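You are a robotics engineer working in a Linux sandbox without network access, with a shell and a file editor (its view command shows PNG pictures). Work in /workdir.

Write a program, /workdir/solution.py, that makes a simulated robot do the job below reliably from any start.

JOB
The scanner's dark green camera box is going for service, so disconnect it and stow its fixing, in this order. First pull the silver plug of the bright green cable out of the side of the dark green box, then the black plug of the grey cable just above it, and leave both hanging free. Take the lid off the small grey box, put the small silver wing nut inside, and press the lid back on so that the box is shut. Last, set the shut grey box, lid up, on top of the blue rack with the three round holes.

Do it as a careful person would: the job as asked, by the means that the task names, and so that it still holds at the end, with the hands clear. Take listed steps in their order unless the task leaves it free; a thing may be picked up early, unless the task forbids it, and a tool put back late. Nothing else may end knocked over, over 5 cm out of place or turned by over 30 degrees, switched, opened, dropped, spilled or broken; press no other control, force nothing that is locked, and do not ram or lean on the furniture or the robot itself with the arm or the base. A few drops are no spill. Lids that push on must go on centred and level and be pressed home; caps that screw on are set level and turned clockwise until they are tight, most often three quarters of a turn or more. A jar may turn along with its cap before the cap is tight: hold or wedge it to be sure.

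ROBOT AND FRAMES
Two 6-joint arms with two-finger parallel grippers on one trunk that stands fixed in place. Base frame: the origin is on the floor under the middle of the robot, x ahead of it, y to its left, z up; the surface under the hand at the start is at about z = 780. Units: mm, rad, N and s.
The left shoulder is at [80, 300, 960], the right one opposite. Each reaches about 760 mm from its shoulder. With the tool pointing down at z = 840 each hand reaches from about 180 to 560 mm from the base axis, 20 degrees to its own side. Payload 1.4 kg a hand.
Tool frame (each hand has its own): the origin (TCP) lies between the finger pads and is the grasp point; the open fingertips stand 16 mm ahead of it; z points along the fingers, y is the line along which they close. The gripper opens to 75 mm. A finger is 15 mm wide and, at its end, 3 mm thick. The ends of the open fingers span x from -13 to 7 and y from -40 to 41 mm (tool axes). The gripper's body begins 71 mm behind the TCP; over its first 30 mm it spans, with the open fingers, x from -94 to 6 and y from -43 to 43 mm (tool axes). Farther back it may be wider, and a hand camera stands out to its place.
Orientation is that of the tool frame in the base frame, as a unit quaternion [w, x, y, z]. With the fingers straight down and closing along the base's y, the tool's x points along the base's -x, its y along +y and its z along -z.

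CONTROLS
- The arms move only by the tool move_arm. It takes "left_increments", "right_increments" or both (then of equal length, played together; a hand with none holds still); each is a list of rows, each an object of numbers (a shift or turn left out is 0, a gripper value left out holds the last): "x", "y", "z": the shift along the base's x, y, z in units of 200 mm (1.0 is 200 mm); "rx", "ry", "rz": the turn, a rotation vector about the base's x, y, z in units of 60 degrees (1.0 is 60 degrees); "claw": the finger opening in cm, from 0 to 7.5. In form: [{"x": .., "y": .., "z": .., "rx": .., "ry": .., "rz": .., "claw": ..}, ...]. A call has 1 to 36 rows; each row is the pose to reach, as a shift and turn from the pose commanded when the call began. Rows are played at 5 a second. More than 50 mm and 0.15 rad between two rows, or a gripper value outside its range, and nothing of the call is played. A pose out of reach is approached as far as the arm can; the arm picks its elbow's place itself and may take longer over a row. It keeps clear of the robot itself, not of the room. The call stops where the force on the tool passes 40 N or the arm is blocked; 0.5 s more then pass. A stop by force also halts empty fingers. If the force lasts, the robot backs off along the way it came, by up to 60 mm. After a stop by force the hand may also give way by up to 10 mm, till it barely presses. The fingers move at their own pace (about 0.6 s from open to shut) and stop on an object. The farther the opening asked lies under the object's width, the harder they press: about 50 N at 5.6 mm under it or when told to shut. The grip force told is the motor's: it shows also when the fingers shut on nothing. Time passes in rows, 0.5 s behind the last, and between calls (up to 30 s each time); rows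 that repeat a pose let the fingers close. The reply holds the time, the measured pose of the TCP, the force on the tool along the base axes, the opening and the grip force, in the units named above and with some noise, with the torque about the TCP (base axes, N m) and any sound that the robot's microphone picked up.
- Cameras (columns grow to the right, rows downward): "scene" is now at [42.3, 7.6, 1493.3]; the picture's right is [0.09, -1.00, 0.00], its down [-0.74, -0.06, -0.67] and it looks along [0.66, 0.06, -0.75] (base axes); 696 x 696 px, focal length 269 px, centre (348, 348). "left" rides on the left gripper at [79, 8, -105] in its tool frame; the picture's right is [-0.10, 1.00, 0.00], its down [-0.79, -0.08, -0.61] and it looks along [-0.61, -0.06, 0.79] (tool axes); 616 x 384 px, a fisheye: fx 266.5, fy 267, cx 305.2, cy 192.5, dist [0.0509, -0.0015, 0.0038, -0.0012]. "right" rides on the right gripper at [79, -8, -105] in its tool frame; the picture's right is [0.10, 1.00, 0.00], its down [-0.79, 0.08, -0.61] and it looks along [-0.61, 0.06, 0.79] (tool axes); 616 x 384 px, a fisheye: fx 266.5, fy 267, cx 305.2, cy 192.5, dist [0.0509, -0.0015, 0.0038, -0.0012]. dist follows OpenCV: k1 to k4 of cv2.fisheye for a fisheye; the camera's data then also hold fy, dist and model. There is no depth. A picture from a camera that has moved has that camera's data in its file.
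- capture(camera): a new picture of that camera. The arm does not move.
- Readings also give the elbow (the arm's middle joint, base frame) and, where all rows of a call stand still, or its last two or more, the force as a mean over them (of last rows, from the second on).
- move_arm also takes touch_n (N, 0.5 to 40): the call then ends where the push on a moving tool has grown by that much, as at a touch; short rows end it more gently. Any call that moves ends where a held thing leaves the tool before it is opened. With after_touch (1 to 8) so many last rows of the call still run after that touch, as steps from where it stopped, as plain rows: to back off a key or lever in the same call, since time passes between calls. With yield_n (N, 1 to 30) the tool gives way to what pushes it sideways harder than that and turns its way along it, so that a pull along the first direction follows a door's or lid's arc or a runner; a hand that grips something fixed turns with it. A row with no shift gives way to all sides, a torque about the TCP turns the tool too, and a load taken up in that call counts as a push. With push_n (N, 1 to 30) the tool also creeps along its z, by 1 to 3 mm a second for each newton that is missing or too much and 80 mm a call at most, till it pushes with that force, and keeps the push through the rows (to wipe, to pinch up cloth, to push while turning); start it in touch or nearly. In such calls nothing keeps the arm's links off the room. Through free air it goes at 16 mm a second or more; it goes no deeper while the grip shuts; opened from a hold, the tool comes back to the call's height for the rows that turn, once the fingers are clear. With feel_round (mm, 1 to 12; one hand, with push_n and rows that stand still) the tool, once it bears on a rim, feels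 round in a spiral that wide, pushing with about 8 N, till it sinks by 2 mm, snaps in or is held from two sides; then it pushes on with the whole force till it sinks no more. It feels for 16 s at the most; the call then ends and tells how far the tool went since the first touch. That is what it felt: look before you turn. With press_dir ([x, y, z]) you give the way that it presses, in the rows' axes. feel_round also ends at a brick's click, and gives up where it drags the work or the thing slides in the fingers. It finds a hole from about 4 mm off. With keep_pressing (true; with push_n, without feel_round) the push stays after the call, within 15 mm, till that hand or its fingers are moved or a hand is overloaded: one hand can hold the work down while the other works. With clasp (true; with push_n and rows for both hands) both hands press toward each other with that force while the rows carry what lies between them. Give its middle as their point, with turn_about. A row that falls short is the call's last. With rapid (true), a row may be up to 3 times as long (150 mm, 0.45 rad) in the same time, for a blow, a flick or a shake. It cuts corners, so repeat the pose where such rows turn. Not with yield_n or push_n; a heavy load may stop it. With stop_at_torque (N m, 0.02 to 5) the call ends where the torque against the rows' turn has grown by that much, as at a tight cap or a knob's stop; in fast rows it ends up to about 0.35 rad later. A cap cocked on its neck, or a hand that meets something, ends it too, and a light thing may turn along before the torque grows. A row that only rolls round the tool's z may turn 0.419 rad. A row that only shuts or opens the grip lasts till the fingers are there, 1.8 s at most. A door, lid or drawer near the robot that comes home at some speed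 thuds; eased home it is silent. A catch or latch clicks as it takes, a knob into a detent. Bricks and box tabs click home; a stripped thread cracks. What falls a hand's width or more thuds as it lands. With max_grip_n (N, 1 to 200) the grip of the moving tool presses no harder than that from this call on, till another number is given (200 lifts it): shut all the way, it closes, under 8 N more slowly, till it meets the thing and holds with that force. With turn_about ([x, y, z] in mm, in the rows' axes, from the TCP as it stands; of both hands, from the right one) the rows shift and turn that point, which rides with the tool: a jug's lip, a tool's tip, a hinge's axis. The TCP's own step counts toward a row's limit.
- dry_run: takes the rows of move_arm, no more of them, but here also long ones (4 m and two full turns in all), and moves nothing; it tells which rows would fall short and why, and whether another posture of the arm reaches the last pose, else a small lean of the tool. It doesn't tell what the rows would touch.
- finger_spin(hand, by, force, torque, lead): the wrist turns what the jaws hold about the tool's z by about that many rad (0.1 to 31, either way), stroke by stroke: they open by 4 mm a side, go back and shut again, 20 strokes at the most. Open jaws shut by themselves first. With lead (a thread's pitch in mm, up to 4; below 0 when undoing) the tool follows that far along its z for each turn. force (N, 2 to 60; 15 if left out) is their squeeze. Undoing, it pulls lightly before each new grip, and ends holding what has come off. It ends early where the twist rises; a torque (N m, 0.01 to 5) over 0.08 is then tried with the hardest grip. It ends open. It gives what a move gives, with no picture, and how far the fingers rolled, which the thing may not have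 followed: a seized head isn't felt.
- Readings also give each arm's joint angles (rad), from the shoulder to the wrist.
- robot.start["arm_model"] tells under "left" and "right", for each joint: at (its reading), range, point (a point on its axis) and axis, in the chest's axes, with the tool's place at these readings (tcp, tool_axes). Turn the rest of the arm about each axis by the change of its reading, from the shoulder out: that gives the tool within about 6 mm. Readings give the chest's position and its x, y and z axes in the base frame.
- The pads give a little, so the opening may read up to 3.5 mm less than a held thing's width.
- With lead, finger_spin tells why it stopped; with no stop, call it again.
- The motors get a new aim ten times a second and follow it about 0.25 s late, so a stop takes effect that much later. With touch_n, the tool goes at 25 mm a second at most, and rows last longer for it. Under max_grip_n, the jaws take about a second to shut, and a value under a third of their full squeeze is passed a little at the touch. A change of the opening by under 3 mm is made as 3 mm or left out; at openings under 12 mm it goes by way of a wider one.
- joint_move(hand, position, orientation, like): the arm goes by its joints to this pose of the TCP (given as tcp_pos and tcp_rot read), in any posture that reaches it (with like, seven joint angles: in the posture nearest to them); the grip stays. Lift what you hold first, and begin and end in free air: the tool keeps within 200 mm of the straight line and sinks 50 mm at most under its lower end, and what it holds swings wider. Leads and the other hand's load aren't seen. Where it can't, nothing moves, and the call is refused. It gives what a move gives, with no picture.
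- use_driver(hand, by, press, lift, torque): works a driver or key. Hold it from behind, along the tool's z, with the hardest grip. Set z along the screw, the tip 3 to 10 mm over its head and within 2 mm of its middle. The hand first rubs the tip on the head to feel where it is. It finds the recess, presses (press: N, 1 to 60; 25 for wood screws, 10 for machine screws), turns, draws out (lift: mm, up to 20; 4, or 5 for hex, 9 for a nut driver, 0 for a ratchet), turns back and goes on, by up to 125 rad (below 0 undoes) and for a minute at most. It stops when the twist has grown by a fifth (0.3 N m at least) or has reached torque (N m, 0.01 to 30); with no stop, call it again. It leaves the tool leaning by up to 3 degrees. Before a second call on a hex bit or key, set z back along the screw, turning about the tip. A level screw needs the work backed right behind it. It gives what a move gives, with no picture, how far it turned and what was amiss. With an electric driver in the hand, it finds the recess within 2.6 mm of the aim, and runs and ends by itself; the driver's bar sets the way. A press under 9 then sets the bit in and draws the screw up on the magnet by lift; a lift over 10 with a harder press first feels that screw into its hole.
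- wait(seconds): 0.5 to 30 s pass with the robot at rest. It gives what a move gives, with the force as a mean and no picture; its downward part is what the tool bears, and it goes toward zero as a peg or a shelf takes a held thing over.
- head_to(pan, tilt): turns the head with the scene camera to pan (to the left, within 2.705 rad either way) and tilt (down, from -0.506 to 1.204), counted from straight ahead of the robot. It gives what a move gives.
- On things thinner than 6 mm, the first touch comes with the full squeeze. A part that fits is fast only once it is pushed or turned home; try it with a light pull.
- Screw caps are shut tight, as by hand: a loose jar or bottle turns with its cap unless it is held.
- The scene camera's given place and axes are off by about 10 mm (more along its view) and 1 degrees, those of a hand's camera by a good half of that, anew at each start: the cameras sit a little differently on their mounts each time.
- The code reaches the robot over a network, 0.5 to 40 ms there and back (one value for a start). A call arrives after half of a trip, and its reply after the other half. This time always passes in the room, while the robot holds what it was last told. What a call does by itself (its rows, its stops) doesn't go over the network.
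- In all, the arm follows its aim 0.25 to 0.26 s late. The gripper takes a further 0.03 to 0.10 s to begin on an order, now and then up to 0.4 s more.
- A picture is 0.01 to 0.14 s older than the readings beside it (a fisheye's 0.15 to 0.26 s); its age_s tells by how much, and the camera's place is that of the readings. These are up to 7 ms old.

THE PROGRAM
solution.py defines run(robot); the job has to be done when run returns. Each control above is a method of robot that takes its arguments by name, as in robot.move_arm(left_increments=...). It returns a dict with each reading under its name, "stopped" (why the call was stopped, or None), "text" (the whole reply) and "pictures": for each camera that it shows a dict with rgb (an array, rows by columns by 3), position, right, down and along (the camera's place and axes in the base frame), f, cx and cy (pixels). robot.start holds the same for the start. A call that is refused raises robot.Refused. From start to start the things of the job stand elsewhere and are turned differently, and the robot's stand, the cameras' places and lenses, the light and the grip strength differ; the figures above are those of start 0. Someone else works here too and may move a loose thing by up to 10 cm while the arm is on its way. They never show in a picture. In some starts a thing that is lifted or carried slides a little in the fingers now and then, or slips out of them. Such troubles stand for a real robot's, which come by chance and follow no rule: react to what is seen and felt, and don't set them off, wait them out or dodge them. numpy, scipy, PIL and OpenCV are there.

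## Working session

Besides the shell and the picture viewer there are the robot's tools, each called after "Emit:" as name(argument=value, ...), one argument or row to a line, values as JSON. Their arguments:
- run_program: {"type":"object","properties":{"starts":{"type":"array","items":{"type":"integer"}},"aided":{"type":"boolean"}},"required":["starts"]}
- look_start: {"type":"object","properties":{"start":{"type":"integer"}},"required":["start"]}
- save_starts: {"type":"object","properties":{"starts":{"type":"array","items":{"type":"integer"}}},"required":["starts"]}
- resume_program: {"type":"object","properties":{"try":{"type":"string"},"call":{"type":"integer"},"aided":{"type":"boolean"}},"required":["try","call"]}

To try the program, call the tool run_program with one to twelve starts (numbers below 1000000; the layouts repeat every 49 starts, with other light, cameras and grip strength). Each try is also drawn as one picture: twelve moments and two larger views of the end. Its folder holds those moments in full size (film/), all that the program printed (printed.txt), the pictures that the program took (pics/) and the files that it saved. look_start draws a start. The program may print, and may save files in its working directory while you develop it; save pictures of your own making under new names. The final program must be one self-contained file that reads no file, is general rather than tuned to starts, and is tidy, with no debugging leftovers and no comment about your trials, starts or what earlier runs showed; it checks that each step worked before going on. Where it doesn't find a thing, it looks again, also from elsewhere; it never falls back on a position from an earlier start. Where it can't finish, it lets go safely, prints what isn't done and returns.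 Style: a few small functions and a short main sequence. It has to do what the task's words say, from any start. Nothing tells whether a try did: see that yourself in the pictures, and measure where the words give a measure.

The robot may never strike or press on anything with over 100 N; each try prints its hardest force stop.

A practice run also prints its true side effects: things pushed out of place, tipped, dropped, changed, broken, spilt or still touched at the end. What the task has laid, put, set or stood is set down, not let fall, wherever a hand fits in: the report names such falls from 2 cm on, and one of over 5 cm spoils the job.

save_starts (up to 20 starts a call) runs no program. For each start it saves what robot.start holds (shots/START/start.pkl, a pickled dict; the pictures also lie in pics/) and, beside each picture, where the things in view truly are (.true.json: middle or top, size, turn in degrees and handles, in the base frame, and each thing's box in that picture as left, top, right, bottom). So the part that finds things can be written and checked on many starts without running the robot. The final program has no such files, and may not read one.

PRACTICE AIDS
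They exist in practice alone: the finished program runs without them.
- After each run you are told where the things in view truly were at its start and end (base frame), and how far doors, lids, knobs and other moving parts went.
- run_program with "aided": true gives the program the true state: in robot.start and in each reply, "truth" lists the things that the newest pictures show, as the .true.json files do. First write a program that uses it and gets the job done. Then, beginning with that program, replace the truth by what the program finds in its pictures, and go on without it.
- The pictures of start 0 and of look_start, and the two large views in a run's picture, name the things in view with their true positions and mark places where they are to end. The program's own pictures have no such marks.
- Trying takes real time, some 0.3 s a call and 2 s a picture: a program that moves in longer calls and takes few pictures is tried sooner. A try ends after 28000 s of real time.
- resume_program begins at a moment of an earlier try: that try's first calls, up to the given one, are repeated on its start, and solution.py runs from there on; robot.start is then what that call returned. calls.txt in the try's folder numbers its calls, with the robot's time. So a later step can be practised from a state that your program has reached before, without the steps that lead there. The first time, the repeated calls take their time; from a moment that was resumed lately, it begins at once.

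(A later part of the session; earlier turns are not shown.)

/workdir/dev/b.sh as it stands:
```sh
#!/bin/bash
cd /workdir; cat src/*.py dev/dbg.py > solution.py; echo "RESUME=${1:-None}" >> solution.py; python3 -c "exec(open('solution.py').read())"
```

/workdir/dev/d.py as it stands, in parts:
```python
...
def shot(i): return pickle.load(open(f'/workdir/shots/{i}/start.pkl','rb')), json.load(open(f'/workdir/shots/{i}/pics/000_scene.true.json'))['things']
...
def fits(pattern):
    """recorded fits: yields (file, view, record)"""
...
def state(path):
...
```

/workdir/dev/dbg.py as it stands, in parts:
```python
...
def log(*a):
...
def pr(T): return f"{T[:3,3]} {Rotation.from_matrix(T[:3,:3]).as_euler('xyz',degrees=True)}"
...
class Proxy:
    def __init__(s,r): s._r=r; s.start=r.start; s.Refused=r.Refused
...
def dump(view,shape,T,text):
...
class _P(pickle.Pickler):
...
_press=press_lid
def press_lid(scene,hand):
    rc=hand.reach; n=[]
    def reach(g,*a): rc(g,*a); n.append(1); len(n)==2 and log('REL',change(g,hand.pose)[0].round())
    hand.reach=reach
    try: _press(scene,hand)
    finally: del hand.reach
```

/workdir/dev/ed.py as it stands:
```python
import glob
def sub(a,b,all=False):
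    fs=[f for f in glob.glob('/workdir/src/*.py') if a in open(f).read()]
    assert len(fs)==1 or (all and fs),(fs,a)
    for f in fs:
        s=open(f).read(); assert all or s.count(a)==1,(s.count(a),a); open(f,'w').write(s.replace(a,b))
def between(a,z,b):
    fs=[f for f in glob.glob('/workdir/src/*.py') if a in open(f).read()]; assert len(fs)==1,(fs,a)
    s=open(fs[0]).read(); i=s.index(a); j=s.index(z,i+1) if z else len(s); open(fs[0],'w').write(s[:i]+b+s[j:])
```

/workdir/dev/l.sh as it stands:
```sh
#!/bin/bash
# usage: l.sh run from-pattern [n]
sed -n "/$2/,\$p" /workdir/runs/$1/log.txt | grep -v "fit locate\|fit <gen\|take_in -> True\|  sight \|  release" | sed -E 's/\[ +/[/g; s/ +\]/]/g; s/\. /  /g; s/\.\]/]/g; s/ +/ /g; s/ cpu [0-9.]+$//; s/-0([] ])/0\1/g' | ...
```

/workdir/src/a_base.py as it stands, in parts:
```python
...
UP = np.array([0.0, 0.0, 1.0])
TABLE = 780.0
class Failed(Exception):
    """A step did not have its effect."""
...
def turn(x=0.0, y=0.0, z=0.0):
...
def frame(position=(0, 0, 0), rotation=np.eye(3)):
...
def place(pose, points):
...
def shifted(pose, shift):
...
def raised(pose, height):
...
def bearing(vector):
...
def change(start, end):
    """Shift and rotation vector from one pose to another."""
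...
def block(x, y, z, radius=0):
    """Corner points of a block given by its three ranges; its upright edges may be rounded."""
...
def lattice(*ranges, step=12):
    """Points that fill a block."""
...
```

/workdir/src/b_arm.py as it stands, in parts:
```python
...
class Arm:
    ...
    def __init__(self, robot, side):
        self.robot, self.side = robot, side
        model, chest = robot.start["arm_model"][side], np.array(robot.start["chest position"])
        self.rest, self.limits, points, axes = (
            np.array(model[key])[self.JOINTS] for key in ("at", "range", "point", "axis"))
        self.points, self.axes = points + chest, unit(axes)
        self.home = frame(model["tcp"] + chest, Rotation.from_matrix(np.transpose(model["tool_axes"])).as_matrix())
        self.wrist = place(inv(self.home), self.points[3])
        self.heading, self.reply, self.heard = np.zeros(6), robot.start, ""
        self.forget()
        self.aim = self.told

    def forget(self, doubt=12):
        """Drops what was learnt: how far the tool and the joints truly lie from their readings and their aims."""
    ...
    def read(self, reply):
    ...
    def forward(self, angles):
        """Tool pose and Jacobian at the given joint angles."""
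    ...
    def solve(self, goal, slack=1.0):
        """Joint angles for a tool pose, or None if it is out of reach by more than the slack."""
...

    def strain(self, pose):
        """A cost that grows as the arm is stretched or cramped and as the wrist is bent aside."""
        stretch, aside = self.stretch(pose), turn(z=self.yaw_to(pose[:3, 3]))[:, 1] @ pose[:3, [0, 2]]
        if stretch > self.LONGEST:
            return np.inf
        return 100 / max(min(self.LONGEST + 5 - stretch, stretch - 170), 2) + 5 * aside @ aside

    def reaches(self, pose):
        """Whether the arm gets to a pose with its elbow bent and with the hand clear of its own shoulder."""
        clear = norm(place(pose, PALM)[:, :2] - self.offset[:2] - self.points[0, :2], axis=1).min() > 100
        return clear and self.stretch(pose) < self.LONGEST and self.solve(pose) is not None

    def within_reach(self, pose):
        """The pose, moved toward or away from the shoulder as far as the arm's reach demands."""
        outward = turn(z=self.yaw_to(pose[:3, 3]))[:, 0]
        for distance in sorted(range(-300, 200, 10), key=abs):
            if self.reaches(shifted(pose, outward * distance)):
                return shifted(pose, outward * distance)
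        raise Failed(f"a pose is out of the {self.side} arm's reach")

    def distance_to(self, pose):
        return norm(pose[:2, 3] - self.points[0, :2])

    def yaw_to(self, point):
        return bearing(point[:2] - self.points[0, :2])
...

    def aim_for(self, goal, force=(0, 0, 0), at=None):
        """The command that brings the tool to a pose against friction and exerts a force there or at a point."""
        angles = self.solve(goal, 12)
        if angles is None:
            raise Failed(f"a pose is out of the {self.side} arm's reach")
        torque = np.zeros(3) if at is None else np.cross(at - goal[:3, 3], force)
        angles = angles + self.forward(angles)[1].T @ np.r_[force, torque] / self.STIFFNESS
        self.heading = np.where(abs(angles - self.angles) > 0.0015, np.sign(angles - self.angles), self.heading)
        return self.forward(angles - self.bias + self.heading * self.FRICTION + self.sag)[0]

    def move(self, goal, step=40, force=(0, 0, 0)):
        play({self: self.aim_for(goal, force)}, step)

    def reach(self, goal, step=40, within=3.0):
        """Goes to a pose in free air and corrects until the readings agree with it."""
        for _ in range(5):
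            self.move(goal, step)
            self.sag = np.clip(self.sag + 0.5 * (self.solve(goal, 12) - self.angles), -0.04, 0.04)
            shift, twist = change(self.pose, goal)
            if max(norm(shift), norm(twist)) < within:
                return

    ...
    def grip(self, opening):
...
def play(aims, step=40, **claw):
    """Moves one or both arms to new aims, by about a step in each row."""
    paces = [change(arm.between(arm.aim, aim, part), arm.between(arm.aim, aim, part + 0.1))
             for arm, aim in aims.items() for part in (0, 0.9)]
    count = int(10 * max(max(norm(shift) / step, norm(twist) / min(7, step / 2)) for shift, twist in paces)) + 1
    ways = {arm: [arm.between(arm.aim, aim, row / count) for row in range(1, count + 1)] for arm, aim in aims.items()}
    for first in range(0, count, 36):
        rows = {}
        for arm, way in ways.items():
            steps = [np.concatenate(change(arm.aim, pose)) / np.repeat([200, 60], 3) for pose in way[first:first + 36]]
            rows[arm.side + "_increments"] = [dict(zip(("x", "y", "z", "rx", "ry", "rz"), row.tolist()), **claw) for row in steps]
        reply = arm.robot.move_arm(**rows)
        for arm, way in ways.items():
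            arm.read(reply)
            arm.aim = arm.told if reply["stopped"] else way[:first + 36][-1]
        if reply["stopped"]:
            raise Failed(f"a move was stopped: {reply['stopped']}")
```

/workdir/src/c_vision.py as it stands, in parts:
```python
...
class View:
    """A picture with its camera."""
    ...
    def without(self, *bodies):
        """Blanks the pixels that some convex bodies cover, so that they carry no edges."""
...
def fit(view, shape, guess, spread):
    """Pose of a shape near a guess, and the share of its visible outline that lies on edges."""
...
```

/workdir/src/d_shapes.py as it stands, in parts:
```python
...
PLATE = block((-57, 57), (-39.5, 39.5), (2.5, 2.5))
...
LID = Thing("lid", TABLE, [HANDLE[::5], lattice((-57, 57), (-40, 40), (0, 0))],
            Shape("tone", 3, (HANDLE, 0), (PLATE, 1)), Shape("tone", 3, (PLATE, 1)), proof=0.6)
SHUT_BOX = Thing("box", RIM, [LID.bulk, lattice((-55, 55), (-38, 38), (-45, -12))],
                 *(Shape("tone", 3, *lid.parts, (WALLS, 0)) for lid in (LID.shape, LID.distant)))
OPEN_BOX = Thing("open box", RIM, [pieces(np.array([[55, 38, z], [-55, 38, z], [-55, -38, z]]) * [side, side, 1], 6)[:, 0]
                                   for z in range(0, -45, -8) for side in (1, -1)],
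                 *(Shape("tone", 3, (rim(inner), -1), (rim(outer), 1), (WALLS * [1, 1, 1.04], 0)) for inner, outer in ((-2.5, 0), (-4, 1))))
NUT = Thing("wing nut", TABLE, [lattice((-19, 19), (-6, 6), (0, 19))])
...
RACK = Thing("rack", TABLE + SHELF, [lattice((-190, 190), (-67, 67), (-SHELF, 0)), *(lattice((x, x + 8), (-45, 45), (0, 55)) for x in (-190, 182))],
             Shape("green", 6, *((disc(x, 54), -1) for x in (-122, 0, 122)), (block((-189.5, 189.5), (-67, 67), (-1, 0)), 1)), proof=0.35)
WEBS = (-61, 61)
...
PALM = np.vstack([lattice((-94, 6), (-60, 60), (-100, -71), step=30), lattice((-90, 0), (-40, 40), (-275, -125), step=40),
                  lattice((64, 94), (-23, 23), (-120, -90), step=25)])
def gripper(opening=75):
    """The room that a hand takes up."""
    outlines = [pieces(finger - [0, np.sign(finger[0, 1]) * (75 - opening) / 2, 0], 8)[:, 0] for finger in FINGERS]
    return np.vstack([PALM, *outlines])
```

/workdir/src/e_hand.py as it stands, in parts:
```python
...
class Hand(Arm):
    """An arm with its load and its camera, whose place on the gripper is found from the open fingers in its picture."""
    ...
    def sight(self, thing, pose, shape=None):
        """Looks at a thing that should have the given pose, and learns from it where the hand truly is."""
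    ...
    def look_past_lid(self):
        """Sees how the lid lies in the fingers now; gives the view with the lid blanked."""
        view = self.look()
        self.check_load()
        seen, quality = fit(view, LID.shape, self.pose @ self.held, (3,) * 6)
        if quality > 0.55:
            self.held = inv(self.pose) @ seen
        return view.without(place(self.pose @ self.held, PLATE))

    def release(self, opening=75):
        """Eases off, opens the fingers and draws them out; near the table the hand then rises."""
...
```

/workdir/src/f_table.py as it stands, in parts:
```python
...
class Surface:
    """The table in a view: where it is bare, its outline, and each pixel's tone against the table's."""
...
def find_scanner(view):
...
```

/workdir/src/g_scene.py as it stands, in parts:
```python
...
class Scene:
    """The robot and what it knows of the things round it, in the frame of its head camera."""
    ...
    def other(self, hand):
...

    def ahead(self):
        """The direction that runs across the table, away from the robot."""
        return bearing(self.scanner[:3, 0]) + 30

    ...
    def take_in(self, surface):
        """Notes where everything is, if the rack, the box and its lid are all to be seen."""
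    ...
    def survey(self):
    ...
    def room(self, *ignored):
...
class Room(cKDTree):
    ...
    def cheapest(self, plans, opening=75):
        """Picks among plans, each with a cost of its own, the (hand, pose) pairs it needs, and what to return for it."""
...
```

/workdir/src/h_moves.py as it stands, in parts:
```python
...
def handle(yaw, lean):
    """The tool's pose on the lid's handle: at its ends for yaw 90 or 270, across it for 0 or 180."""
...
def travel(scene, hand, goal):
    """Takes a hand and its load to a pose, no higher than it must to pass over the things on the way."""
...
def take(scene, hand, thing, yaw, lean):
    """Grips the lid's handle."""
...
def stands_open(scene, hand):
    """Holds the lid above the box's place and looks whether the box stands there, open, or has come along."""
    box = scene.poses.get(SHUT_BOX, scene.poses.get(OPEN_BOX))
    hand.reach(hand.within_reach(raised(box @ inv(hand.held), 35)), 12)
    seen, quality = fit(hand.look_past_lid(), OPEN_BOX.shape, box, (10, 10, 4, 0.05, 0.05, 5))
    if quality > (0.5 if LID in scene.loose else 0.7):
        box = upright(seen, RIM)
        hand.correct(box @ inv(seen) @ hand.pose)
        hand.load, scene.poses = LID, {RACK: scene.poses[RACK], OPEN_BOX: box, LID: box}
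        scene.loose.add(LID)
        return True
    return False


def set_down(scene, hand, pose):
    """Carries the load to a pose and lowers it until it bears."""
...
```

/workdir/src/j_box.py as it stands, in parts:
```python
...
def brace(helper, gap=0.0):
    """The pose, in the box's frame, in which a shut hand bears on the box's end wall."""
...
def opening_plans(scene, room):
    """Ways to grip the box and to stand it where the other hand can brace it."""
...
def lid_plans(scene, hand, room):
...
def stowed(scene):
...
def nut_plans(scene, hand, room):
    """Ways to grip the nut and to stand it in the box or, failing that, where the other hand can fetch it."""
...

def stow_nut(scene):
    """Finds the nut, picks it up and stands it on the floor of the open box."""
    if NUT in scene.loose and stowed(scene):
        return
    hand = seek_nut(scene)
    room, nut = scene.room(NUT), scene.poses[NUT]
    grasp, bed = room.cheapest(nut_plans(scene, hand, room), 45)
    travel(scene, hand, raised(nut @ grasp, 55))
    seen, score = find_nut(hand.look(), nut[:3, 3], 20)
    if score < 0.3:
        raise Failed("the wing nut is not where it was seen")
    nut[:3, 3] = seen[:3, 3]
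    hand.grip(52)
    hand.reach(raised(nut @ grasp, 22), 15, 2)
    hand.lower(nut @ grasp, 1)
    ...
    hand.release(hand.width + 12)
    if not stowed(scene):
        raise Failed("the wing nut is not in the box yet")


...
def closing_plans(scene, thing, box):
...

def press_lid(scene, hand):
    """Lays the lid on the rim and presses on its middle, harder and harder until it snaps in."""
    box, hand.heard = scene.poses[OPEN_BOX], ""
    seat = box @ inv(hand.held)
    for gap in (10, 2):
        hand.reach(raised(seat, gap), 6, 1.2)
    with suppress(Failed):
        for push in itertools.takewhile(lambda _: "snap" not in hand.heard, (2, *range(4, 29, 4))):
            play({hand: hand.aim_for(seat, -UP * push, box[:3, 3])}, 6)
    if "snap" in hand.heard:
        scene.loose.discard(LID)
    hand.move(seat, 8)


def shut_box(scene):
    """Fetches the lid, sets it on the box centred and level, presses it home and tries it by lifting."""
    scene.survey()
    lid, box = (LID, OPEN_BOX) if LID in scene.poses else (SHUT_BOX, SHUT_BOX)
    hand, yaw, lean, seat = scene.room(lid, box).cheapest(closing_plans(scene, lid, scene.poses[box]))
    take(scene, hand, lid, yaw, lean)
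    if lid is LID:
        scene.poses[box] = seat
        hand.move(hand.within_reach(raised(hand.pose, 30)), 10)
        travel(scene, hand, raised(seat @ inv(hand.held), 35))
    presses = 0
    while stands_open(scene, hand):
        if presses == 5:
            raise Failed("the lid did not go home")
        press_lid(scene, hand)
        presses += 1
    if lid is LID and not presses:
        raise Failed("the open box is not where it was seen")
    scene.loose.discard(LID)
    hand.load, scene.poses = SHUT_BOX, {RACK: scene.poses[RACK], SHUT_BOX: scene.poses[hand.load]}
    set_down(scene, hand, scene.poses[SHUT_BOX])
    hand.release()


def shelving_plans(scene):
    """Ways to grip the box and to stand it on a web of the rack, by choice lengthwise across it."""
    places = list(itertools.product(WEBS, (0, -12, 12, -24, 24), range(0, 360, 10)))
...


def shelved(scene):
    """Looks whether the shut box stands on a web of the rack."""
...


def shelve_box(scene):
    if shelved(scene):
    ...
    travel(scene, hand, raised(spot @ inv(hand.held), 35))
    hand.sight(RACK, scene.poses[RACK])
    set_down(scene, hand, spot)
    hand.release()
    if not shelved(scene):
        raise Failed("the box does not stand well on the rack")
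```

```bash
cd /workdir && for s in 16 5 6; do echo == $s; dev/l.sh 048_start$s "STEP put" 40 | grep -v "fit sight" | sed '/FAILED/q'; done
```

```text
== 16
[104 154s] STEP put the wing nut in the box
[117 173s] glint [462.1 69.6 825] [0 0 -137.5] -> 0.04 
[122 178s] nut s=0.72 [2 2 0] at [514 -114 780] 84
[122 178s] cheapest 45 -> ([-4.9 1.3 17.9] [180 25 165], [425 -75 780] [0 0 45]) 
[127 184s] nut s=1.29 [-1 -2 0] at [513 -116 780] 88
[134 190s] close_on right wing nut [3 0 18.3] [-173.1 -24.1 163.5] (1, 42) -> | now [510.5 -121.9 795.2] [179.7 24.7 -111] w 12.8 
[140 198s] set_down right [425 -75 780] [0 0 45] -> | now [422.1 -76.4 796.3] [-180 25.3 -150.2] w 13.0 
[150 211s] TRUE nut [434, -71, 790] 49.0 0
[157 222s] glint [462.1 69.6 825] [0 0 -137.5] -> 0.19 
[157 222s] FAILED Failed('the wing nut is not in the box yet') ['stow_nut']
== 5
[106 148s] STEP put the wing nut in the box
[118 166s] TRUE nut [631, 70, 790] -169.0 0 | lid [681, -269, 790] -58.0 0
[118 166s] glint [475.5 -230.5 825] [0 0 -51.4] -> 0.05 
[123 171s] TRUE lid [550, 450, 835] -90.0 0 | box [550, 450, 802] -90.0 0
[123 171s] nut s=0.30 [-10 10 0] at [626 77 780] 12
[123 171s] cheapest 45 -> ([-7.5 2 16.2] [180 40 165], [475 0 780] [0 0 -15]) 
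[129 177s] nut s=0.87 [-4 -4 0] at [622 73 780] 12
[135 183s] close_on left wing nut [4.5 0 17.4] [-167.7 -38.4 160.7] (1, 42) -> | now [614.3 71.8 793.6] [-179.6 40.2 177.3] w 11.3 
[144 193s] set_down left [475 0 780] [0 0 -15] -> | now [469.9 3.1 793.2] [-179.9 40.2 150] w 11.3 
[154 207s] TRUE nut [486, -5, 790] 148.0 0
[161 215s] glint [475.4 -230.5 825] [0 0 -51.4] -> 0.07 
[161 215s] FAILED Failed('the wing nut is not in the box yet') ['stow_nut']
== 6
[113 156s] STEP put the wing nut in the box
[125 187s] TRUE lid [422, -21, 790] -53.0 0
[125 187s] glint [421.3 -216.4 825] [0 0 -50.9] -> 0.26 
[131 193s] nut s=0.54 [-9 2 0] at [488 258 780] 88
[131 193s] cheapest 45 -> ([3.1 0 18.6] [180 15 0], [425 125 780] [0 0 150]) 
[139 202s] nut s=1.18 [2 4 0] at [490 262 780] 88
[144 208s] close_on left wing nut [1.8 0 18.8] [180 15 0] (1, 42) -> | now [488.7 265.2 797.4] [-179.6 15.2 88.2] w 11.4 
[153 218s] set_down left [425 125 780] [0 0 150] -> | now [423.7 126.5 797.7] [179.9 15.3 150.2] w 11.4 
[163 231s] TRUE nut [429, 117, 790] -31.0 0
[170 249s] glint [421.3 -216.3 825] [0 0 -51] -> 0.11 
[170 249s] FAILED Failed('the wing nut is not in the box yet') ['stow_nut']
```

```bash
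cd /workdir && dev/l.sh 048_start6 "STEP set" 40 | cut -c1-150
```

```text
[297 446s] STEP set the box on the rack
[302 453s] TRUE box [413, -220, 802] -51.0 0 | nut [405, -231, 794] 36.0 0
[302 453s] cheapest -> (right, 270, 40, [626.7 -60.5 871] [0 0 117.6]) 
[309 470s] TRUE lid [413, -220, 835] -51.0 0
[309 470s] fit sight box q=0.92 [5.1 -2.8 1.3] [0.2 0.4 0] at [418 -217 826] 129
[313 473s] fit sight box q=0.83 [-1 -1.4 -0.9] [0.2 0.8 -0.3] at [412 -215 824] 128
[316 477s] close_on right box [9.1 0 18.9] [-139.8 -0.1 90.1] (44, 54) -> | now [409.3 -217.9 845.1] [-179.7 39.9 -141.2] w 48.9 
[322 485s] TRUE box [612, -79, 878] -62.0 1 | nut [601, -86, 869] 25.0 1 | lid [613, -79, 911] -62.0 1
[322 485s] fit sight rack q=0.46 [9.6 17.8 -0.6] [-0.4 -1.7 0.9] at [649 17 825] 79
[331 496s] set_down right [626.7 -60.5 871] [0 0 117.6] -> | now [621.5 -62 900] [179.7 40.6 -152.3] w 48.9 
[340 508s] TRUE box [583, -53, 848] -16.0 0 | nut [580, -66, 840] 71.0 0
[340 508s] FAILED Failed('the box does not stand well on the rack') ['shelve_box']
[340 508s] STEP let go
[340 508s] STEP set the box on the rack
[343 513s] cheapest -> (left, 180, 48, [652.9 58.5 871] [0 0 157.6]) 
[351 528s] TRUE lid [583, -53, 881] -16.0 0
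[351 528s] fit sight box q=0.80 [-2.8 -18.3 16] [-2.4 -3.2 -1.3] at [584 -69 887] 163
[354 530s] fit sight box q=0.79 [-0.8 -1.6 1.7] [1.1 0 0.8] at [586 -52 873] 165
[362 539s] close_on left box [8.6 0.6 16.4] [-179.9 47.9 -0.1] (3, 14) -> | now [581.1 -50.8 889.3] [179.8 48.4 163.8] w 9.0 
[370 546s] TRUE box [644, 50, 879] -22.0 1 | lid [645, 50, 912] -23.0 1
[370 546s] fit sight rack q=0.73 [5.6 3.9 -0.7] [-0.2 0.3 1.1] at [645 3 825] 79
[375 552s] set_down left [652.9 58.5 871] [0 0 157.6] -> | now [651.5 58.3 890] [179.9 49.2 157.5] w 9.0 
[384 565s] TRUE box [656, 53, 848] -21.0 0
[385 565s] END
```

```bash
cd /workdir && dev/b.sh "('048_start6',297,1)"; echo "TRIES=1" >> solution.py
```

```text
(no output)
```

Emit:
resume_program(
  try="048_start6",
  call=297,
  aided=true,
)

```text
start 6: the program ran to its end; ended at 513 s after 45 calls; force stops 0; side effects: none; picture: runs/052_start6/film.png
truly, at the start (base frame, mm): data plug middle [650.0, 276.0, 1226.0], turned -120.0 degrees; trigger plug middle [659.0, 281.0, 1268.0], turned -120.0 degrees; parts box middle [460.0, 119.0, 802.0], turned -90.0 degrees; wing nut middle [493.0, 251.0, 790.0], turned -93.0 degrees; blue component rack middle [640.0, -4.0, 830.0], turned 78.0 degrees; parts box lid middle [460.0, 119.0, 835.0], turned -90.0 degrees; parts box lid middle [460.0, 569.0, 835.0], turned -90.0 degrees; parts box middle [460.0, 569.0, 802.0], turned -90.0 degrees; black scanner lead middle [762.0, 497.0, 937.0]; black link cable middle [707.0, 439.0, 1161.0]; green data cable middle [654.0, 341.0, 1241.0]; camera box data socket middle [679.0, 259.0, 1226.0], slid to -0.0 (shut 0.0, open 0.0); spray can button middle [655.0, 665.0, 927.0], slid to -0.0 (shut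 0.0, open 4.0); matting spray can middle [655.0, 665.0, 848.0], turned -90.0 degrees
truly, at the end (base frame, mm): data plug middle [653.0, 295.0, 1178.0], turned -128.0 degrees; trigger plug middle [654.0, 288.0, 1231.0], turned -134.0 degrees; parts box middle [603.0, -70.0, 848.0], turned -62.0 degrees; wing nut middle [591.0, -77.0, 840.0], turned 24.0 degrees; blue component rack middle [640.0, -4.0, 830.0], turned 78.0 degrees; parts box lid middle [460.0, 569.0, 835.0], turned -90.0 degrees; parts box middle [460.0, 569.0, 802.0], turned -90.0 degrees
truly, parts that move: camera box data socket slides from 0 (shut) to 0 (open) mm: -0 at the start, -0 to -0 on the way, 0 at the end; spray can button slides from 0 (shut) to 4 (open) mm: -0 at the start, -0 to -0 on the way, -0 at the end; camera box trigger socket slides from 0 (shut) to 0 (open) mm: 0 at the start, 0 to 0 on the way, 0 at the end
```

```bash
cd /workdir && dev/l.sh 052_start6 "STEP set" 40 | cut -c1-150 | tail -8; awk '$1>=316 && $1<=336' runs/052_start6/moves.txt; ls runs/052_start6/film; rm -f pics/m1.png; python3 dev/pv.py 2 1 runs/052_start6/d/3[12]*rack.jpg runs/052_start6/film/0[78]*.png
```

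```text
[309 470s] fit sight box q=0.83 [4.6 -3.3 1] [0.1 0.5 -0.3] at [418 -217 826] -52
[313 472s] fit sight box q=0.84 [-1 -0.1 -0.3] [0.1 0.3 -0.2] at [412 -214 825] -51
[316 476s] close_on right box [8.6 -0.1 19.5] [140 0.1 -90.1] (44, 54) -> | now [410.4 -219.2 845.2] [-179.5 40 -141.4] w 48.9 
[323 485s] TRUE box [612, -76, 878] -61.0 1 | nut [601, -83, 869] 26.0 1 | lid [613, -76, 911] -62.0 1
[323 485s] fit sight rack q=0.46 [6.4 13 0.3] [-0.4 0.3 0.9] at [646 12 826] 79
[332 497s] set_down right [626.8 -60.5 871] [0 0 -62.3] -> | now [626.7 -61.3 900.9] [179.8 43.2 -152.4] w 48.9 
[341 509s] TRUE box [603, -70, 848] -62.0 0 | nut [591, -77, 840] 24.0 0
[342 509s] END
316 r 1 0.127 0.197 2.295 0.101 1.293 -0.435 | 412 -227 835 | F 1 0 2 w 48.9 grip close_on g
317 r 4 0.129 0.136 2.244 0.229 1.300 -0.431 | 409 -227 859 | F -1 -1 -4 w 48.9 move shelve_box logged
318 r 6 0.124 -0.009 1.904 0.731 1.300 -0.433 | 406 -230 975 | F -1 1 -4 w 48.9 move travel shelve_box
319 r 12 0.384 0.890 0.656 1.014 1.559 -0.077 | 584 -90 968 | F -4 -2 -2 w 48.9 move travel shelve_box
320 r 4 0.382 1.028 0.611 0.899 1.562 -0.073 | 613 -80 917 | F -8 -3 -1 w 48.9 move reach travel
321 r 1 0.384 1.025 0.628 0.871 1.560 -0.077 | 615 -78 915 | F 0 -1 0 w 48.9 move reach travel
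324 r 1 0.384 1.026 0.625 0.873 1.560 -0.077 | 616 -78 915 | F -2 -1 -1 w 48.9 move travel set_down
325 r 1 0.400 0.984 0.738 0.827 1.560 -0.077 | 603 -73 904 | F -1 -1 -4 w 48.9 move travel set_down
326 r 1 0.396 1.052 0.602 0.885 1.559 -0.079 | 613 -70 906 | F -1 0 0 w 48.9 move reach travel
327 r 3 0.394 1.232 0.353 0.986 1.562 -0.077 | 622 -68 879 | F 3 2 0 w 48.9 move reach lower
328 r 3 0.400 1.199 0.356 0.932 1.566 -0.080 | 634 -61 902 | F 1 0 -1 w 48.9 move reach lower
329 r 3 0.396 1.138 0.489 0.845 1.559 -0.080 | 635 -61 901 | F -1 0 2 w 48.9 move reach lower
330 r 2 0.396 1.234 0.368 0.963 1.560 -0.080 | 624 -66 874 | F 1 1 1 w 48.9 move reach lower
331 r 3 0.396 1.220 0.293 0.988 1.566 -0.082 | 631 -65 906 | F -4 -2 0 w 48.9 move reach lower
332 r 8 0.394 1.210 0.384 0.881 1.555 -0.079 | 640 -60 891 | F -6 -2 4 w 48.9 move lower set_down
333 r 1 0.393 1.208 0.387 0.852 1.550 -0.079 | 645 -58 895 | F 4 3 3 w 48.9 move release g
334 r 1 0.393 1.196 0.429 0.848 1.550 -0.079 | 640 -60 887 | F -9 -4 -1 w 74.9 grip release g
335 r 3 0.389 0.979 0.749 0.667 1.543 -0.082 | 634 -63 922 | F 1 2 0 w 74.9 move release g
336 r 4 0.389 0.949 0.663 0.874 1.548 -0.082 | 609 -75 946 | F -8 -2 -3 w 74.9 move release g
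00_0s.png
01_21s.png
02_51s.png
03_75s.png
04_98s.png
05_125s.png
06_178s.png
07_221s.png
08_288s.png
09_366s.png
10_477s.png
11_513s.png
```

View /workdir/pics/m1.png

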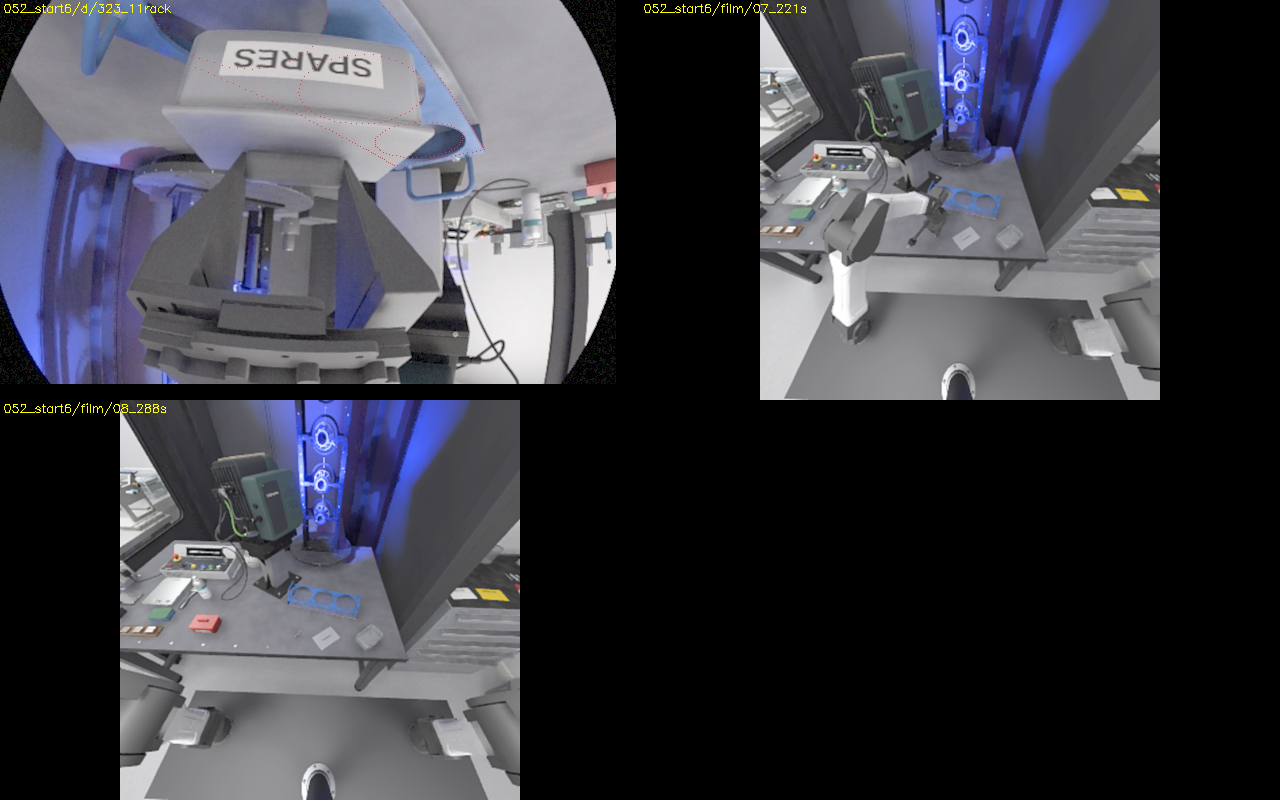

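```bash
cd /workdir && cp -r src dev/src_v4 && cat > /tmp/a.py <<'E'
import pickle
exec(open('/workdir/dev/d.py').read())
from multiprocessing import Pool
np.set_printoptions(precision=1,suppress=True,linewidth=200)
L={f.rsplit('_',1)[0]:(v,r) for f,v,r in fits('04[4-9]*/d/*lid') if r['who']=='look_past_lid'}
J=[]
for f,v,r in fits('04[4-9]*/d/*openbox'):
    k=f.rsplit('_',1)[0]
    if r['who']=='stands_open' and k in L and not ('start9' in f and int(k.split('/')[-1])>300):
        t=pickle.load(open('/workdir/runs/'+k+'.pic','rb'))['truth']
        if not t: continue
        b,l=[min([x for x in t if x['name']==n] or [None],key=lambda x:x and norm(x['centre']-r['guess'][:3,3])) for n in('parts box','parts box lid')]
        if b and l: J.append((k,v,r,L[k][1],b,l))
def job(j):
    k,v,r,lr,b,l=j; lid=lr['T'] if lr['q']>.55 else lr['guess']; out=[]
    true=np.array(l['centre'])-[0,0,10]-b['centre']-[0,0,22.5]; true=turn(z=-b['yaw'])@true
    for mode in range(3):
        if mode: v.without(place(lid,block((-59,59),(-41.5,41.5),(-2,3))))
        T,q=fit(v,OPEN_BOX.shape,r['guess'],(10,10,4 if mode<2 else 2,.05,.05,5))
        d=place(inv(T),lid[:3,3]); s=np.sign(np.cos(np.radians(bearing(T[:3,0])-b['yaw'])))
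        out.append(np.r_[d-true*[s,s,1],q*100])
    return k,b['centre'][2]<806,np.array(out)
R=Pool(4).map(job,J)
O=np.array([o for k,op,o in R if op]); S=np.array([o for k,op,o in R if not op])
print(len(O),len(S))
for m in range(3): print(m,'mean',O[:,m].mean(0),'sd',O[:,m].std(0),'minq',np.sort(O[:,m,3])[:5],'shut maxq',np.sort(S[:,m,3])[-5:])
for k,op,o in R:
    if op and abs(o[:,:2]).max()>2.6: print(k,*o)
E
nproc; time python3 /tmp/a.py
```

```text
2
42 27
0 mean [ 1.3 -3.2  1.8 85. ] sd [ 5.4 10.8  5.9 13.8] minq [36.  51.6 55.  62.3 66.7] shut maxq [51.8 53.3 53.4 54.7 56.9]
1 mean [ 0.3 -2.3  1.3 86.7] sd [ 6.1  8.2  5.5 13. ] minq [45.1 51.6 63.4 66.9 69.2] shut maxq [49.3 49.4 49.5 51.5 53.7]
2 mean [ 0.  -2.   1.1 86.6] sd [ 5.   6.7  4.5 12.8] minq [44.1 52.4 63.4 67.5 69.2] shut maxq [49.3 49.4 51.3 51.5 56.4]
045_start13/d/092 [-1.8  3.1 -3.4 62.3] [-1.8  3.1 -3.4 63.4] [-1.8  3.1 -3.3 63.4]
048_start12/d/191 [ 0.6  2.7 -1.6 88.3] [ 0.6  2.7 -1.6 90.7] [ 0.6  2.7 -1.6 90.2]
048_start16/d/095 [ 3.8  0.2 -0.5 51.6] [ 3.8  0.1 -0.4 51.6] [ 3.8  0.2 -0.4 52.4]
048_start5/d/261 [ 2.5 -3.9  3.8 89.9] [ 0.5 -0.3  0.5 84.7] [ 0.5 -0.3  0.5 85.3]
048_start5/d/282 [  6.3 -10.3   8.9  83.4] [ 0.3 -0.8  0.7 82.8] [ 0.3 -0.9  0.7 83.4]
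048_start5/d/303 [ 14.2 -16.8  16.6  55. ] [  8.9 -10.8  10.1  73.7] [ 6.7 -8.4  7.5 76.9]
048_start5/d/327 [ 14.1 -30.4  21.8  73.2] [-20.1 -25.2  17.   69.2] [-20.2 -25.4  17.1  69.2]
048_start5/d/351 [ 28.2 -62.5  26.8  36. ] [ 32.1 -47.2  30.5  45.1] [ 23.2 -35.7  22.4  44.1]
real	1m58.481s
user	3m20.017s
sys	0m2.756s
```

```bash
cd /workdir && cat > /tmp/e.py <<'E'
import sys; sys.path.insert(0,'/workdir/dev')
from ed import *
sub("""        return view.without(place(self.pose @ self.held, PLATE))""","""        return view.without(place(self.pose @ self.held, block((-59, 59), (-41.5, 41.5), (-2, 3))))""")
between("    def strain(self, pose):","    def distance_to",'''    def strain(self, pose):
        """A cost that grows as the arm is stretched or cramped and as the wrist is bent aside."""
        stretch, aside = self.stretch(pose), np.cross(UP, self.outward(pose)) @ pose[:3, [0, 2]]
        if stretch > self.LONGEST:
            return np.inf
        return 100 / max(min(self.LONGEST + 5 - stretch, stretch - 170), 2) + max(stretch - 495, 0) / 3 + 5 * aside @ aside

    def reaches(self, pose):
        """Whether the arm gets to a pose with its elbow bent and with the hand clear of its shoulder and of the robot's stand."""
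        points = place(pose, OPEN_HAND) - self.offset
        clear = norm(points[:, :2] - self.points[0, :2], axis=1).min() > 100 and not (points[:, [0, 2]] < [195, 835]).all(1).any()
        return clear and self.stretch(pose) < self.LONGEST and self.solve(pose) is not None

    def within_reach(self, pose):
        """The pose, moved toward or away from the shoulder as far as the arm's reach demands."""
        for distance in sorted(range(-300, 200, 5), key=abs):
            if self.reaches(shifted(pose, self.outward(pose) * distance)):
                return shifted(pose, self.outward(pose) * distance)
        raise Failed(f"a pose is out of the {self.side} arm's reach")

    def outward(self, pose):
        return turn(z=self.yaw_to(pose[:3, 3]))[:, 0]

''')
between("    def aim_for(self","    def move(",'''    def command(self, angles):
        return self.forward(angles - self.bias + self.heading * self.FRICTION + self.sag)[0]

    def aim_for(self, goal, force=(0, 0, 0), at=None):
        """The command that brings the tool to a pose against friction and exerts a force there or at a point."""
        excess = max(self.stretch(goal) - self.LONGEST - 3, 0)
        angles = self.solve(shifted(goal, -self.outward(goal) * excess), 12)
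        if angles is None or excess > 12:
            raise Failed(f"a pose is out of the {self.side} arm's reach")
        torque = np.zeros(3) if at is None else np.cross(at - goal[:3, 3], force)
        self.wanted = angles + self.forward(angles)[1].T @ np.r_[force, torque] / self.STIFFNESS
        self.heading = np.where(abs(self.wanted - self.angles) > 0.0015, np.sign(self.wanted - self.angles), self.heading)
        return self.command(self.wanted)

''')
sub("0.5 * (self.solve(goal, 12) - self.angles)","0.5 * (self.wanted - self.angles)")
sub("""        self.aim = self.told

""","""        self.aim, self.wanted = self.told, self.angles

""")
between("        reply = arm.robot.move_arm(**rows)",None,'''        reply = arm.robot.move_arm(**rows)
        short, missed = any("out of reach" in key for key in reply), 0
        for arm, way in ways.items():
            arm.read(reply)
            last = way[:first + 36][-1]
            arm.aim = arm.told if reply["stopped"] else arm.command(arm.angles) if short else last
            missed = max(missed, norm(change(arm.aim, last)[0]))
        if reply["stopped"] or missed > 20:
            raise Failed(f"a move ended early: {reply['stopped'] or 'it fell short'}")


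''')
sub("""    return np.vstack([PALM, *outlines])
""","""    return np.vstack([PALM, *outlines])


OPEN_HAND = gripper()


""")
between("def press_lid(","def shelving_plans",'''def press_lid(scene, hand):
    """Lays the lid on the rim and presses on its middle, harder and harder until it snaps in or begins to slide."""
    box, hand.heard = scene.poses[OPEN_BOX], ""
    seat = box @ inv(hand.held)
    hand.reach(raised(seat, 10), 6, 1.2)
    sag = hand.sag
    hand.reach(raised(seat, 2), 6, 1.2)
    with suppress(Failed):
        for push in (2, *range(4, 29, 4)):
            if "snap" not in hand.heard and norm(change(hand.pose, seat)[0][:2]) < 7:
                play({hand: hand.aim_for(seat, -UP * push, box[:3, 3])}, 6)
    hand.sag = sag
    hand.move(seat, 8)
    if "snap" in hand.heard:
        scene.loose.discard(LID)


def shut_box(scene):
    """Fetches the lid, sets it on the box centred and level, presses it home and tries it by lifting."""
    scene.survey()
    lid, box = (LID, OPEN_BOX) if LID in scene.poses else (SHUT_BOX, SHUT_BOX)
    hand, yaw, lean, seat = scene.room(lid, box).cheapest(closing_plans(scene, lid, scene.poses[box]))
    take(scene, hand, lid, yaw, lean)
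    if lid is LID:
        scene.poses[box] = seat
        hand.move(hand.within_reach(raised(hand.pose, 30)), 10)
        travel(scene, hand, raised(seat @ inv(hand.held), 35))
    presses = 0
    while stands_open(scene, hand) and presses < 4:
        press_lid(scene, hand)
        presses += 1
    if hand.load is LID and LID in scene.loose:
        raise Failed("the lid did not go home")
    scene.loose.discard(LID)
    hand.load, scene.poses = SHUT_BOX, {RACK: scene.poses[RACK], SHUT_BOX: scene.box()}
    set_down(scene, hand, scene.box())
    hand.release()


''')
sub("""    box = scene.poses.get(SHUT_BOX, scene.poses.get(OPEN_BOX))
""","""    box = scene.box()
""")
sub("""    def ahead(self):""","""    def box(self):
        return self.poses.get(SHUT_BOX, self.poses.get(OPEN_BOX))

    def ahead(self):""")
sub("OPEN_BOX: box, LID: box}","OPEN_BOX: box, LID: scene.poses.get(LID, box)}")
between("def shelved(scene):","def shelve_box",'''def on_web(scene, box):
    x, y, _ = place(inv(scene.poses[RACK]), box[:3, 3])
    return abs(y) < 35 and min(abs(x - web) for web in WEBS) < 22


def shelved(scene):
    """Looks whether the shut box stands on a web of the rack."""
    scene.survey()
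    if SHUT_BOX not in scene.poses:
        raise Failed("the box is not shut")
    return on_web(scene, scene.box())


''')
sub("""    hand.sight(RACK, scene.poses[RACK])
""","""    hand.sight(RACK, scene.poses[RACK])
    spot = hand.within_reach(spot @ inv(hand.held)) @ hand.held
    if not on_web(scene, spot):
        raise Failed("the rack is out of reach")
""")
E
python3 /tmp/e.py && dev/b.sh && ls -t dev/*.py | head -8; grep -l "opening_plans" dev/*.py /tmp/*.py 2>/dev/null
```

```text
dev/d.py
dev/dbg.py
dev/e27.py
dev/s13.py
dev/s12.py
dev/s11.py
dev/s10.py
dev/s9.py
dev/s3.py
```

```bash
cd /workdir && cat > dev/plan.py <<'E'
import pickle
exec(open('/workdir/dev/d.py').read())
from multiprocessing import Pool
def job(i):
    class R: start=shot(i)[0]
    T=shot(i)[1]
    try: s=state(f'../dev/sc/{i}.pkl')
    except FileNotFoundError:
        sc=Scene(R); v=View(R.start['pictures']['scene']); sc.scanner=find_scanner(v)
        seeds = place(frame(sc.scanner[:3, 3] * [1, 1, 0], turn(z=sc.ahead())), lattice((-280, -100), (-350, 0), (TABLE, TABLE)))
        su=Surface(v,seeds); ok=sc.take_in(su)
        if not ok: return f'{i} not seen'
        s=(sc.scanner,sc.poses[RACK],sc.poses[SHUT_BOX],sc.spots); pickle.dump(s,open(f'/workdir/dev/sc/{i}.pkl','wb'))
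    sc=Scene.__new__(Scene); sc.hands=[Hand.__new__(Hand) for _ in 'lr']
    for h,side in zip(sc.hands,('left','right')): Arm.__init__(h,R,side); h.sign=1 if side=='left' else -1; h.load=None
    sc.scanner,sc.spots,sc.clutter=s[0],s[3],np.empty((0,3)); sc.poses={RACK:s[1],SHUT_BOX:s[2]}
    n=[t for t in T if t['name']=='wing nut']
    nut=frame([*n[0]['centre'][:2],TABLE],turn(z=n[0].get('yaw',0))) if n else None
    sc.specks=[nut] if n else []; o=f'{i}: '
    try:
        room=sc.room(SHUT_BOX); hand,yaw,lean,spot=room.cheapest(opening_plans(sc,room)); hp=sc.other(hand)
        o+=f"open {hand.side[0]}{lean} {s[2][:2,3].round()}>{spot[:2,3]} s{hand.stretch(s[2]@handle(yaw,lean)):.0f},{hand.stretch(spot@handle(90,lean)):.0f},{hp.stretch(spot@brace(hp)):.0f}"
        sc.poses={RACK:s[1],OPEN_BOX:spot}; hand.held=inv(handle(90,lean)); hand.pose=spot@handle(90,lean); room=sc.room(LID)
        sc.poses[LID]=room.cheapest(lid_plans(sc,hand,room))
        for k in range(3 if n else 0):
            hand=min(sc.hands,key=lambda h:max(h.distance_to(nut),min(h.distance_to(spot),630))); sc.poses[NUT]=nut; room=sc.room(NUT)
            g,bed=room.cheapest(nut_plans(sc,hand,room),45); o+=f" | nut {hand.side[0]}{np.degrees(np.arccos(-g[2,2])):.0f} s{hand.stretch(nut@g):.0f},{hand.stretch(bed@g):.0f}"; nut=bed
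            if bed[2,3]>781: break
        sc.poses.pop(NUT,0); sc.specks=[]
        hand,yaw,lean,seat=sc.room(LID,OPEN_BOX).cheapest(closing_plans(sc,LID,spot)); o+=f" | shut {hand.side[0]}{lean}/{yaw%180}"
        sc.poses={RACK:s[1],SHUT_BOX:spot}
        hand,yaw,lean,sp=sc.room(SHUT_BOX).cheapest(shelving_plans(sc)); r=inv(s[1])@sp
        o+=f" | rack {hand.side[0]}{lean}/{yaw%180} s{hand.stretch(spot@handle(yaw,lean)):.0f},{hand.stretch(sp@handle(yaw,lean)):.0f} y{r[1,3]:.0f} a{bearing(r[:3,0])%180:.0f}"
    except Failed as e: o+=' FAIL'
    return o
if __name__=='__main__':
    for r in Pool(2).map(job,range(35)): print(r)
E
mkdir -p dev/sc; time python3 dev/plan.py
```

```text
0: open r20 [ 467. -164.]>[ 400. -225.] s408,332,364 | nut r25 s497,296 | shut r20/90 | rack r48/90 s223,500 y-0 a140
1: open r20 [356. -51.]>[ 425. -200.] s376,361,358 | nut r25 s493,326 | shut r20/90 | rack r40/90 s282,483 y0 a20
2: open r20 [ 470. -209.]>[ 400. -225.] s398,333,364 | nut r15 s456,338 | shut r20/90 | rack r56/90 s196,502 y12 a50
3: open r20 [ 464. -104.]>[ 475. -200.] s429,409,388 | nut l33 s491,417 | nut r15 s497,416 | shut r20/90 | rack r56/90 s281,485 y0 a10
4: open l20 [468.  26.]>[500. 100.] s473,461,334 | nut l15 s388,470 | shut l20/90 | rack r40/0 s478,478 y-0 a50
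5: open r40 [552.  -1.]>[ 475. -100.] s484,359,315 | shut r30/90 | rack r64/90 s280,525 y24 a160
6: open l20 [464. 126.]>[450.  25.] s420,453,248 | nut l15 s442,463 | shut l20/90 | rack l48/90 s338,497 y-0 a170
7: open r20 [467. -31.]>[ 450. -125.] s469,407,316 | nut l25 s388,403 | nut r25 s496,373 | shut r30/90 | rack r48/90 s295,476 y0 a40
8: open r20 [ 480. -259.]>[ 450. -125.] s399,406,316 | nut r33 s496,340 | shut r20/90 | rack r48/90 s294,501 y0 a150
9: open r20 [439. -55.]>[ 400. -225.] s434,333,364 | nut r15 s499,338 | shut r20/90 | rack r56/90 s197,504 y0 a0
10: open r20 [327. -99.]>[ 425. -150.] s326,375,318 | nut r15 s494,382 | shut r20/90 | rack r40/90 s293,461 y0 a40
11: open l30 [485.  92.]>[475.   0.] s415,446,252 | nut l15 s489,498 | shut l20/90 | rack l64/90 s325,519 y24 a130
12: open r20 [ 463. -177.]>[ 425. -250.] s400,353,398 | nut r15 s479,358 | shut r20/90 | rack r64/90 s207,500 y0 a160
13 not seen
14: open r30 [495. -39.]>[450.   0.] s450,425,232 | nut l15 s493,499 | shut r40/90 | rack r30/90 s425,487 y-0 a90
15: open l30 [ 397. -102.]>[575. 250.] s487,466,492 | nut l25 s331,472 | shut l30/90 | rack l64/90 s377,509 y24 a120
16: open r20 [ 456. -140.]>[ 425. -225.] s407,356,378 | nut r15 s495,362 | shut r20/90 | rack r48/90 s250,493 y0 a30
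17: open r20 [ 517. -102.]>[ 450. -100.] s476,416,298 | nut r25 s500,382 | shut r30/90 | rack r30/90 s375,501 y-0 a100
18: open r20 [ 449. -132.]>[ 425. -300.] s404,352,440 | nut r15 s495,356 | shut r30/90 | rack r48/90 s257,501 y0 a140
19: open l30 [397. -88.]>[425. 150.] s476,333,319 | nut l25 s482,340 | shut l20/90 | rack r48/0 s431,500 y0 a50
20: open r30 [ 453. -171.]>[525.   0.] s353,490,293 | nut r25 s335,499 | shut r40/90 | rack r30/90 s490,394 y0 a90
21: open r20 [ 452. -156.]>[ 425. -250.] s397,353,398 | nut r25 s472,319 | shut r20/90 | rack r40/90 s278,488 y0 a20
22: open r20 [334. -68.]>[ 400. -225.] s351,332,364 | nut r25 s527,296 | shut r20/90 | rack r40/90 s253,476 y-0 a140
23: open r30 [509. -42.]>[ 400. -250.] s460,291,385 | nut r15 s493,334 | shut r20/90 | rack r64/0 s323,502 y0 a90
24: open r30 [459.  47.]>[ 400. -225.] s481,293,364 | nut l15 s372,385 | nut r15 s312,338 | shut r20/90 | rack r40/90 s253,490 y0 a150
25: open r20 [478. -55.]>[ 475. -200.] s465,408,388 | nut r25 s498,376 | shut r20/90 | rack r56/90 s281,504 y0 a0
26: open r30 [448.  68.]>[ 450. -125.] s489,365,316 | nut l25 s401,325 | nut r15 s342,414 | shut r20/90 | rack r56/90 s267,504 y0 a0
27: open r20 [323. -65.]>[ 400. -325.] s346,330,449 | nut r15 s497,333 | shut r20/90 | rack r30/90 s296,481 y-0 a140
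28: open r30 [460.  14.]>[ 450. -125.] s458,365,316 | nut l25 s428,413 | nut r15 s441,414 | shut r20/90 | rack r48/90 s294,493 y0 a30
29: open l20 [436. 359.]>[400. 300.] s369,329,428 | nut l15 s258,332 | shut l20/90 | rack l48/90 s232,508 y-0 a40
30: open l30 [473.  79.]>[525.   0.] s412,490,293 | nut l25 s318,499 | shut l30/90 | rack r56/0 s376,479 y0 a120
31: open l30 [513.  18.]>[475. 150.] s478,381,351 | nut l25 s501,388 | shut l20/90 | rack r40/0 s495,449 y-0 a50
32: open r20 [406. -48.]>[ 425. -150.] s413,375,318 | nut r25 s509,340 | shut r20/90 | rack r40/90 s292,493 y-0 a40
33: open l30 [500.  27.]>[500. 100.] s462,422,334 | nut l15 s361,470 | shut l30/90 | rack r56/0 s417,514 y-0 a50
34: open r20 [419. -76.]>[ 500. -100.] s406,461,333 | nut l15 s436,273 | nut r15 s494,470 | shut r20/90 | rack r20/90 s461,451 y0 a80
real	3m48.683s
user	6m54.207s
sys	0m3.918s
```

```bash
cd /workdir && cat > /tmp/e.py <<'E'
import sys; sys.path.insert(0,'/workdir/dev')
from ed import *
sub('''def stow_nut(scene):
    """Finds the nut, picks it up and stands it on the floor of the open box."""
    if NUT in scene.loose and stowed(scene):
        return
''','''def carry_nut(scene):
    """Finds the nut, picks it up and sets it down again; tells whether that was in the box."""
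''')
sub('''    if not stowed(scene):
        raise Failed("the wing nut is not in the box yet")
''','''    return bed[2, 3] > TABLE


def stow_nut(scene):
    if NUT in scene.loose and stowed(scene):
        return
    if not (any(carry_nut(scene) for _ in scene.hands) and stowed(scene)):
        raise Failed("the wing nut is not in the box")
''')
E
python3 /tmp/e.py; cat >> dev/dbg.py <<'E'
DROP={}
_move=Arm.move
def _mv(self,*a,**k):
    _move(self,*a,**k); n=getattr(self.load,'name',None)
    if n in DROP:
        DROP[n]-=1
        if DROP[n]==0: log('DROP',pr(self.pose)); self.grip(70); self.grip(0); raise Failed('dropped')
Arm.move=_mv
E
dev/b.sh
```

```text
(no output)
```

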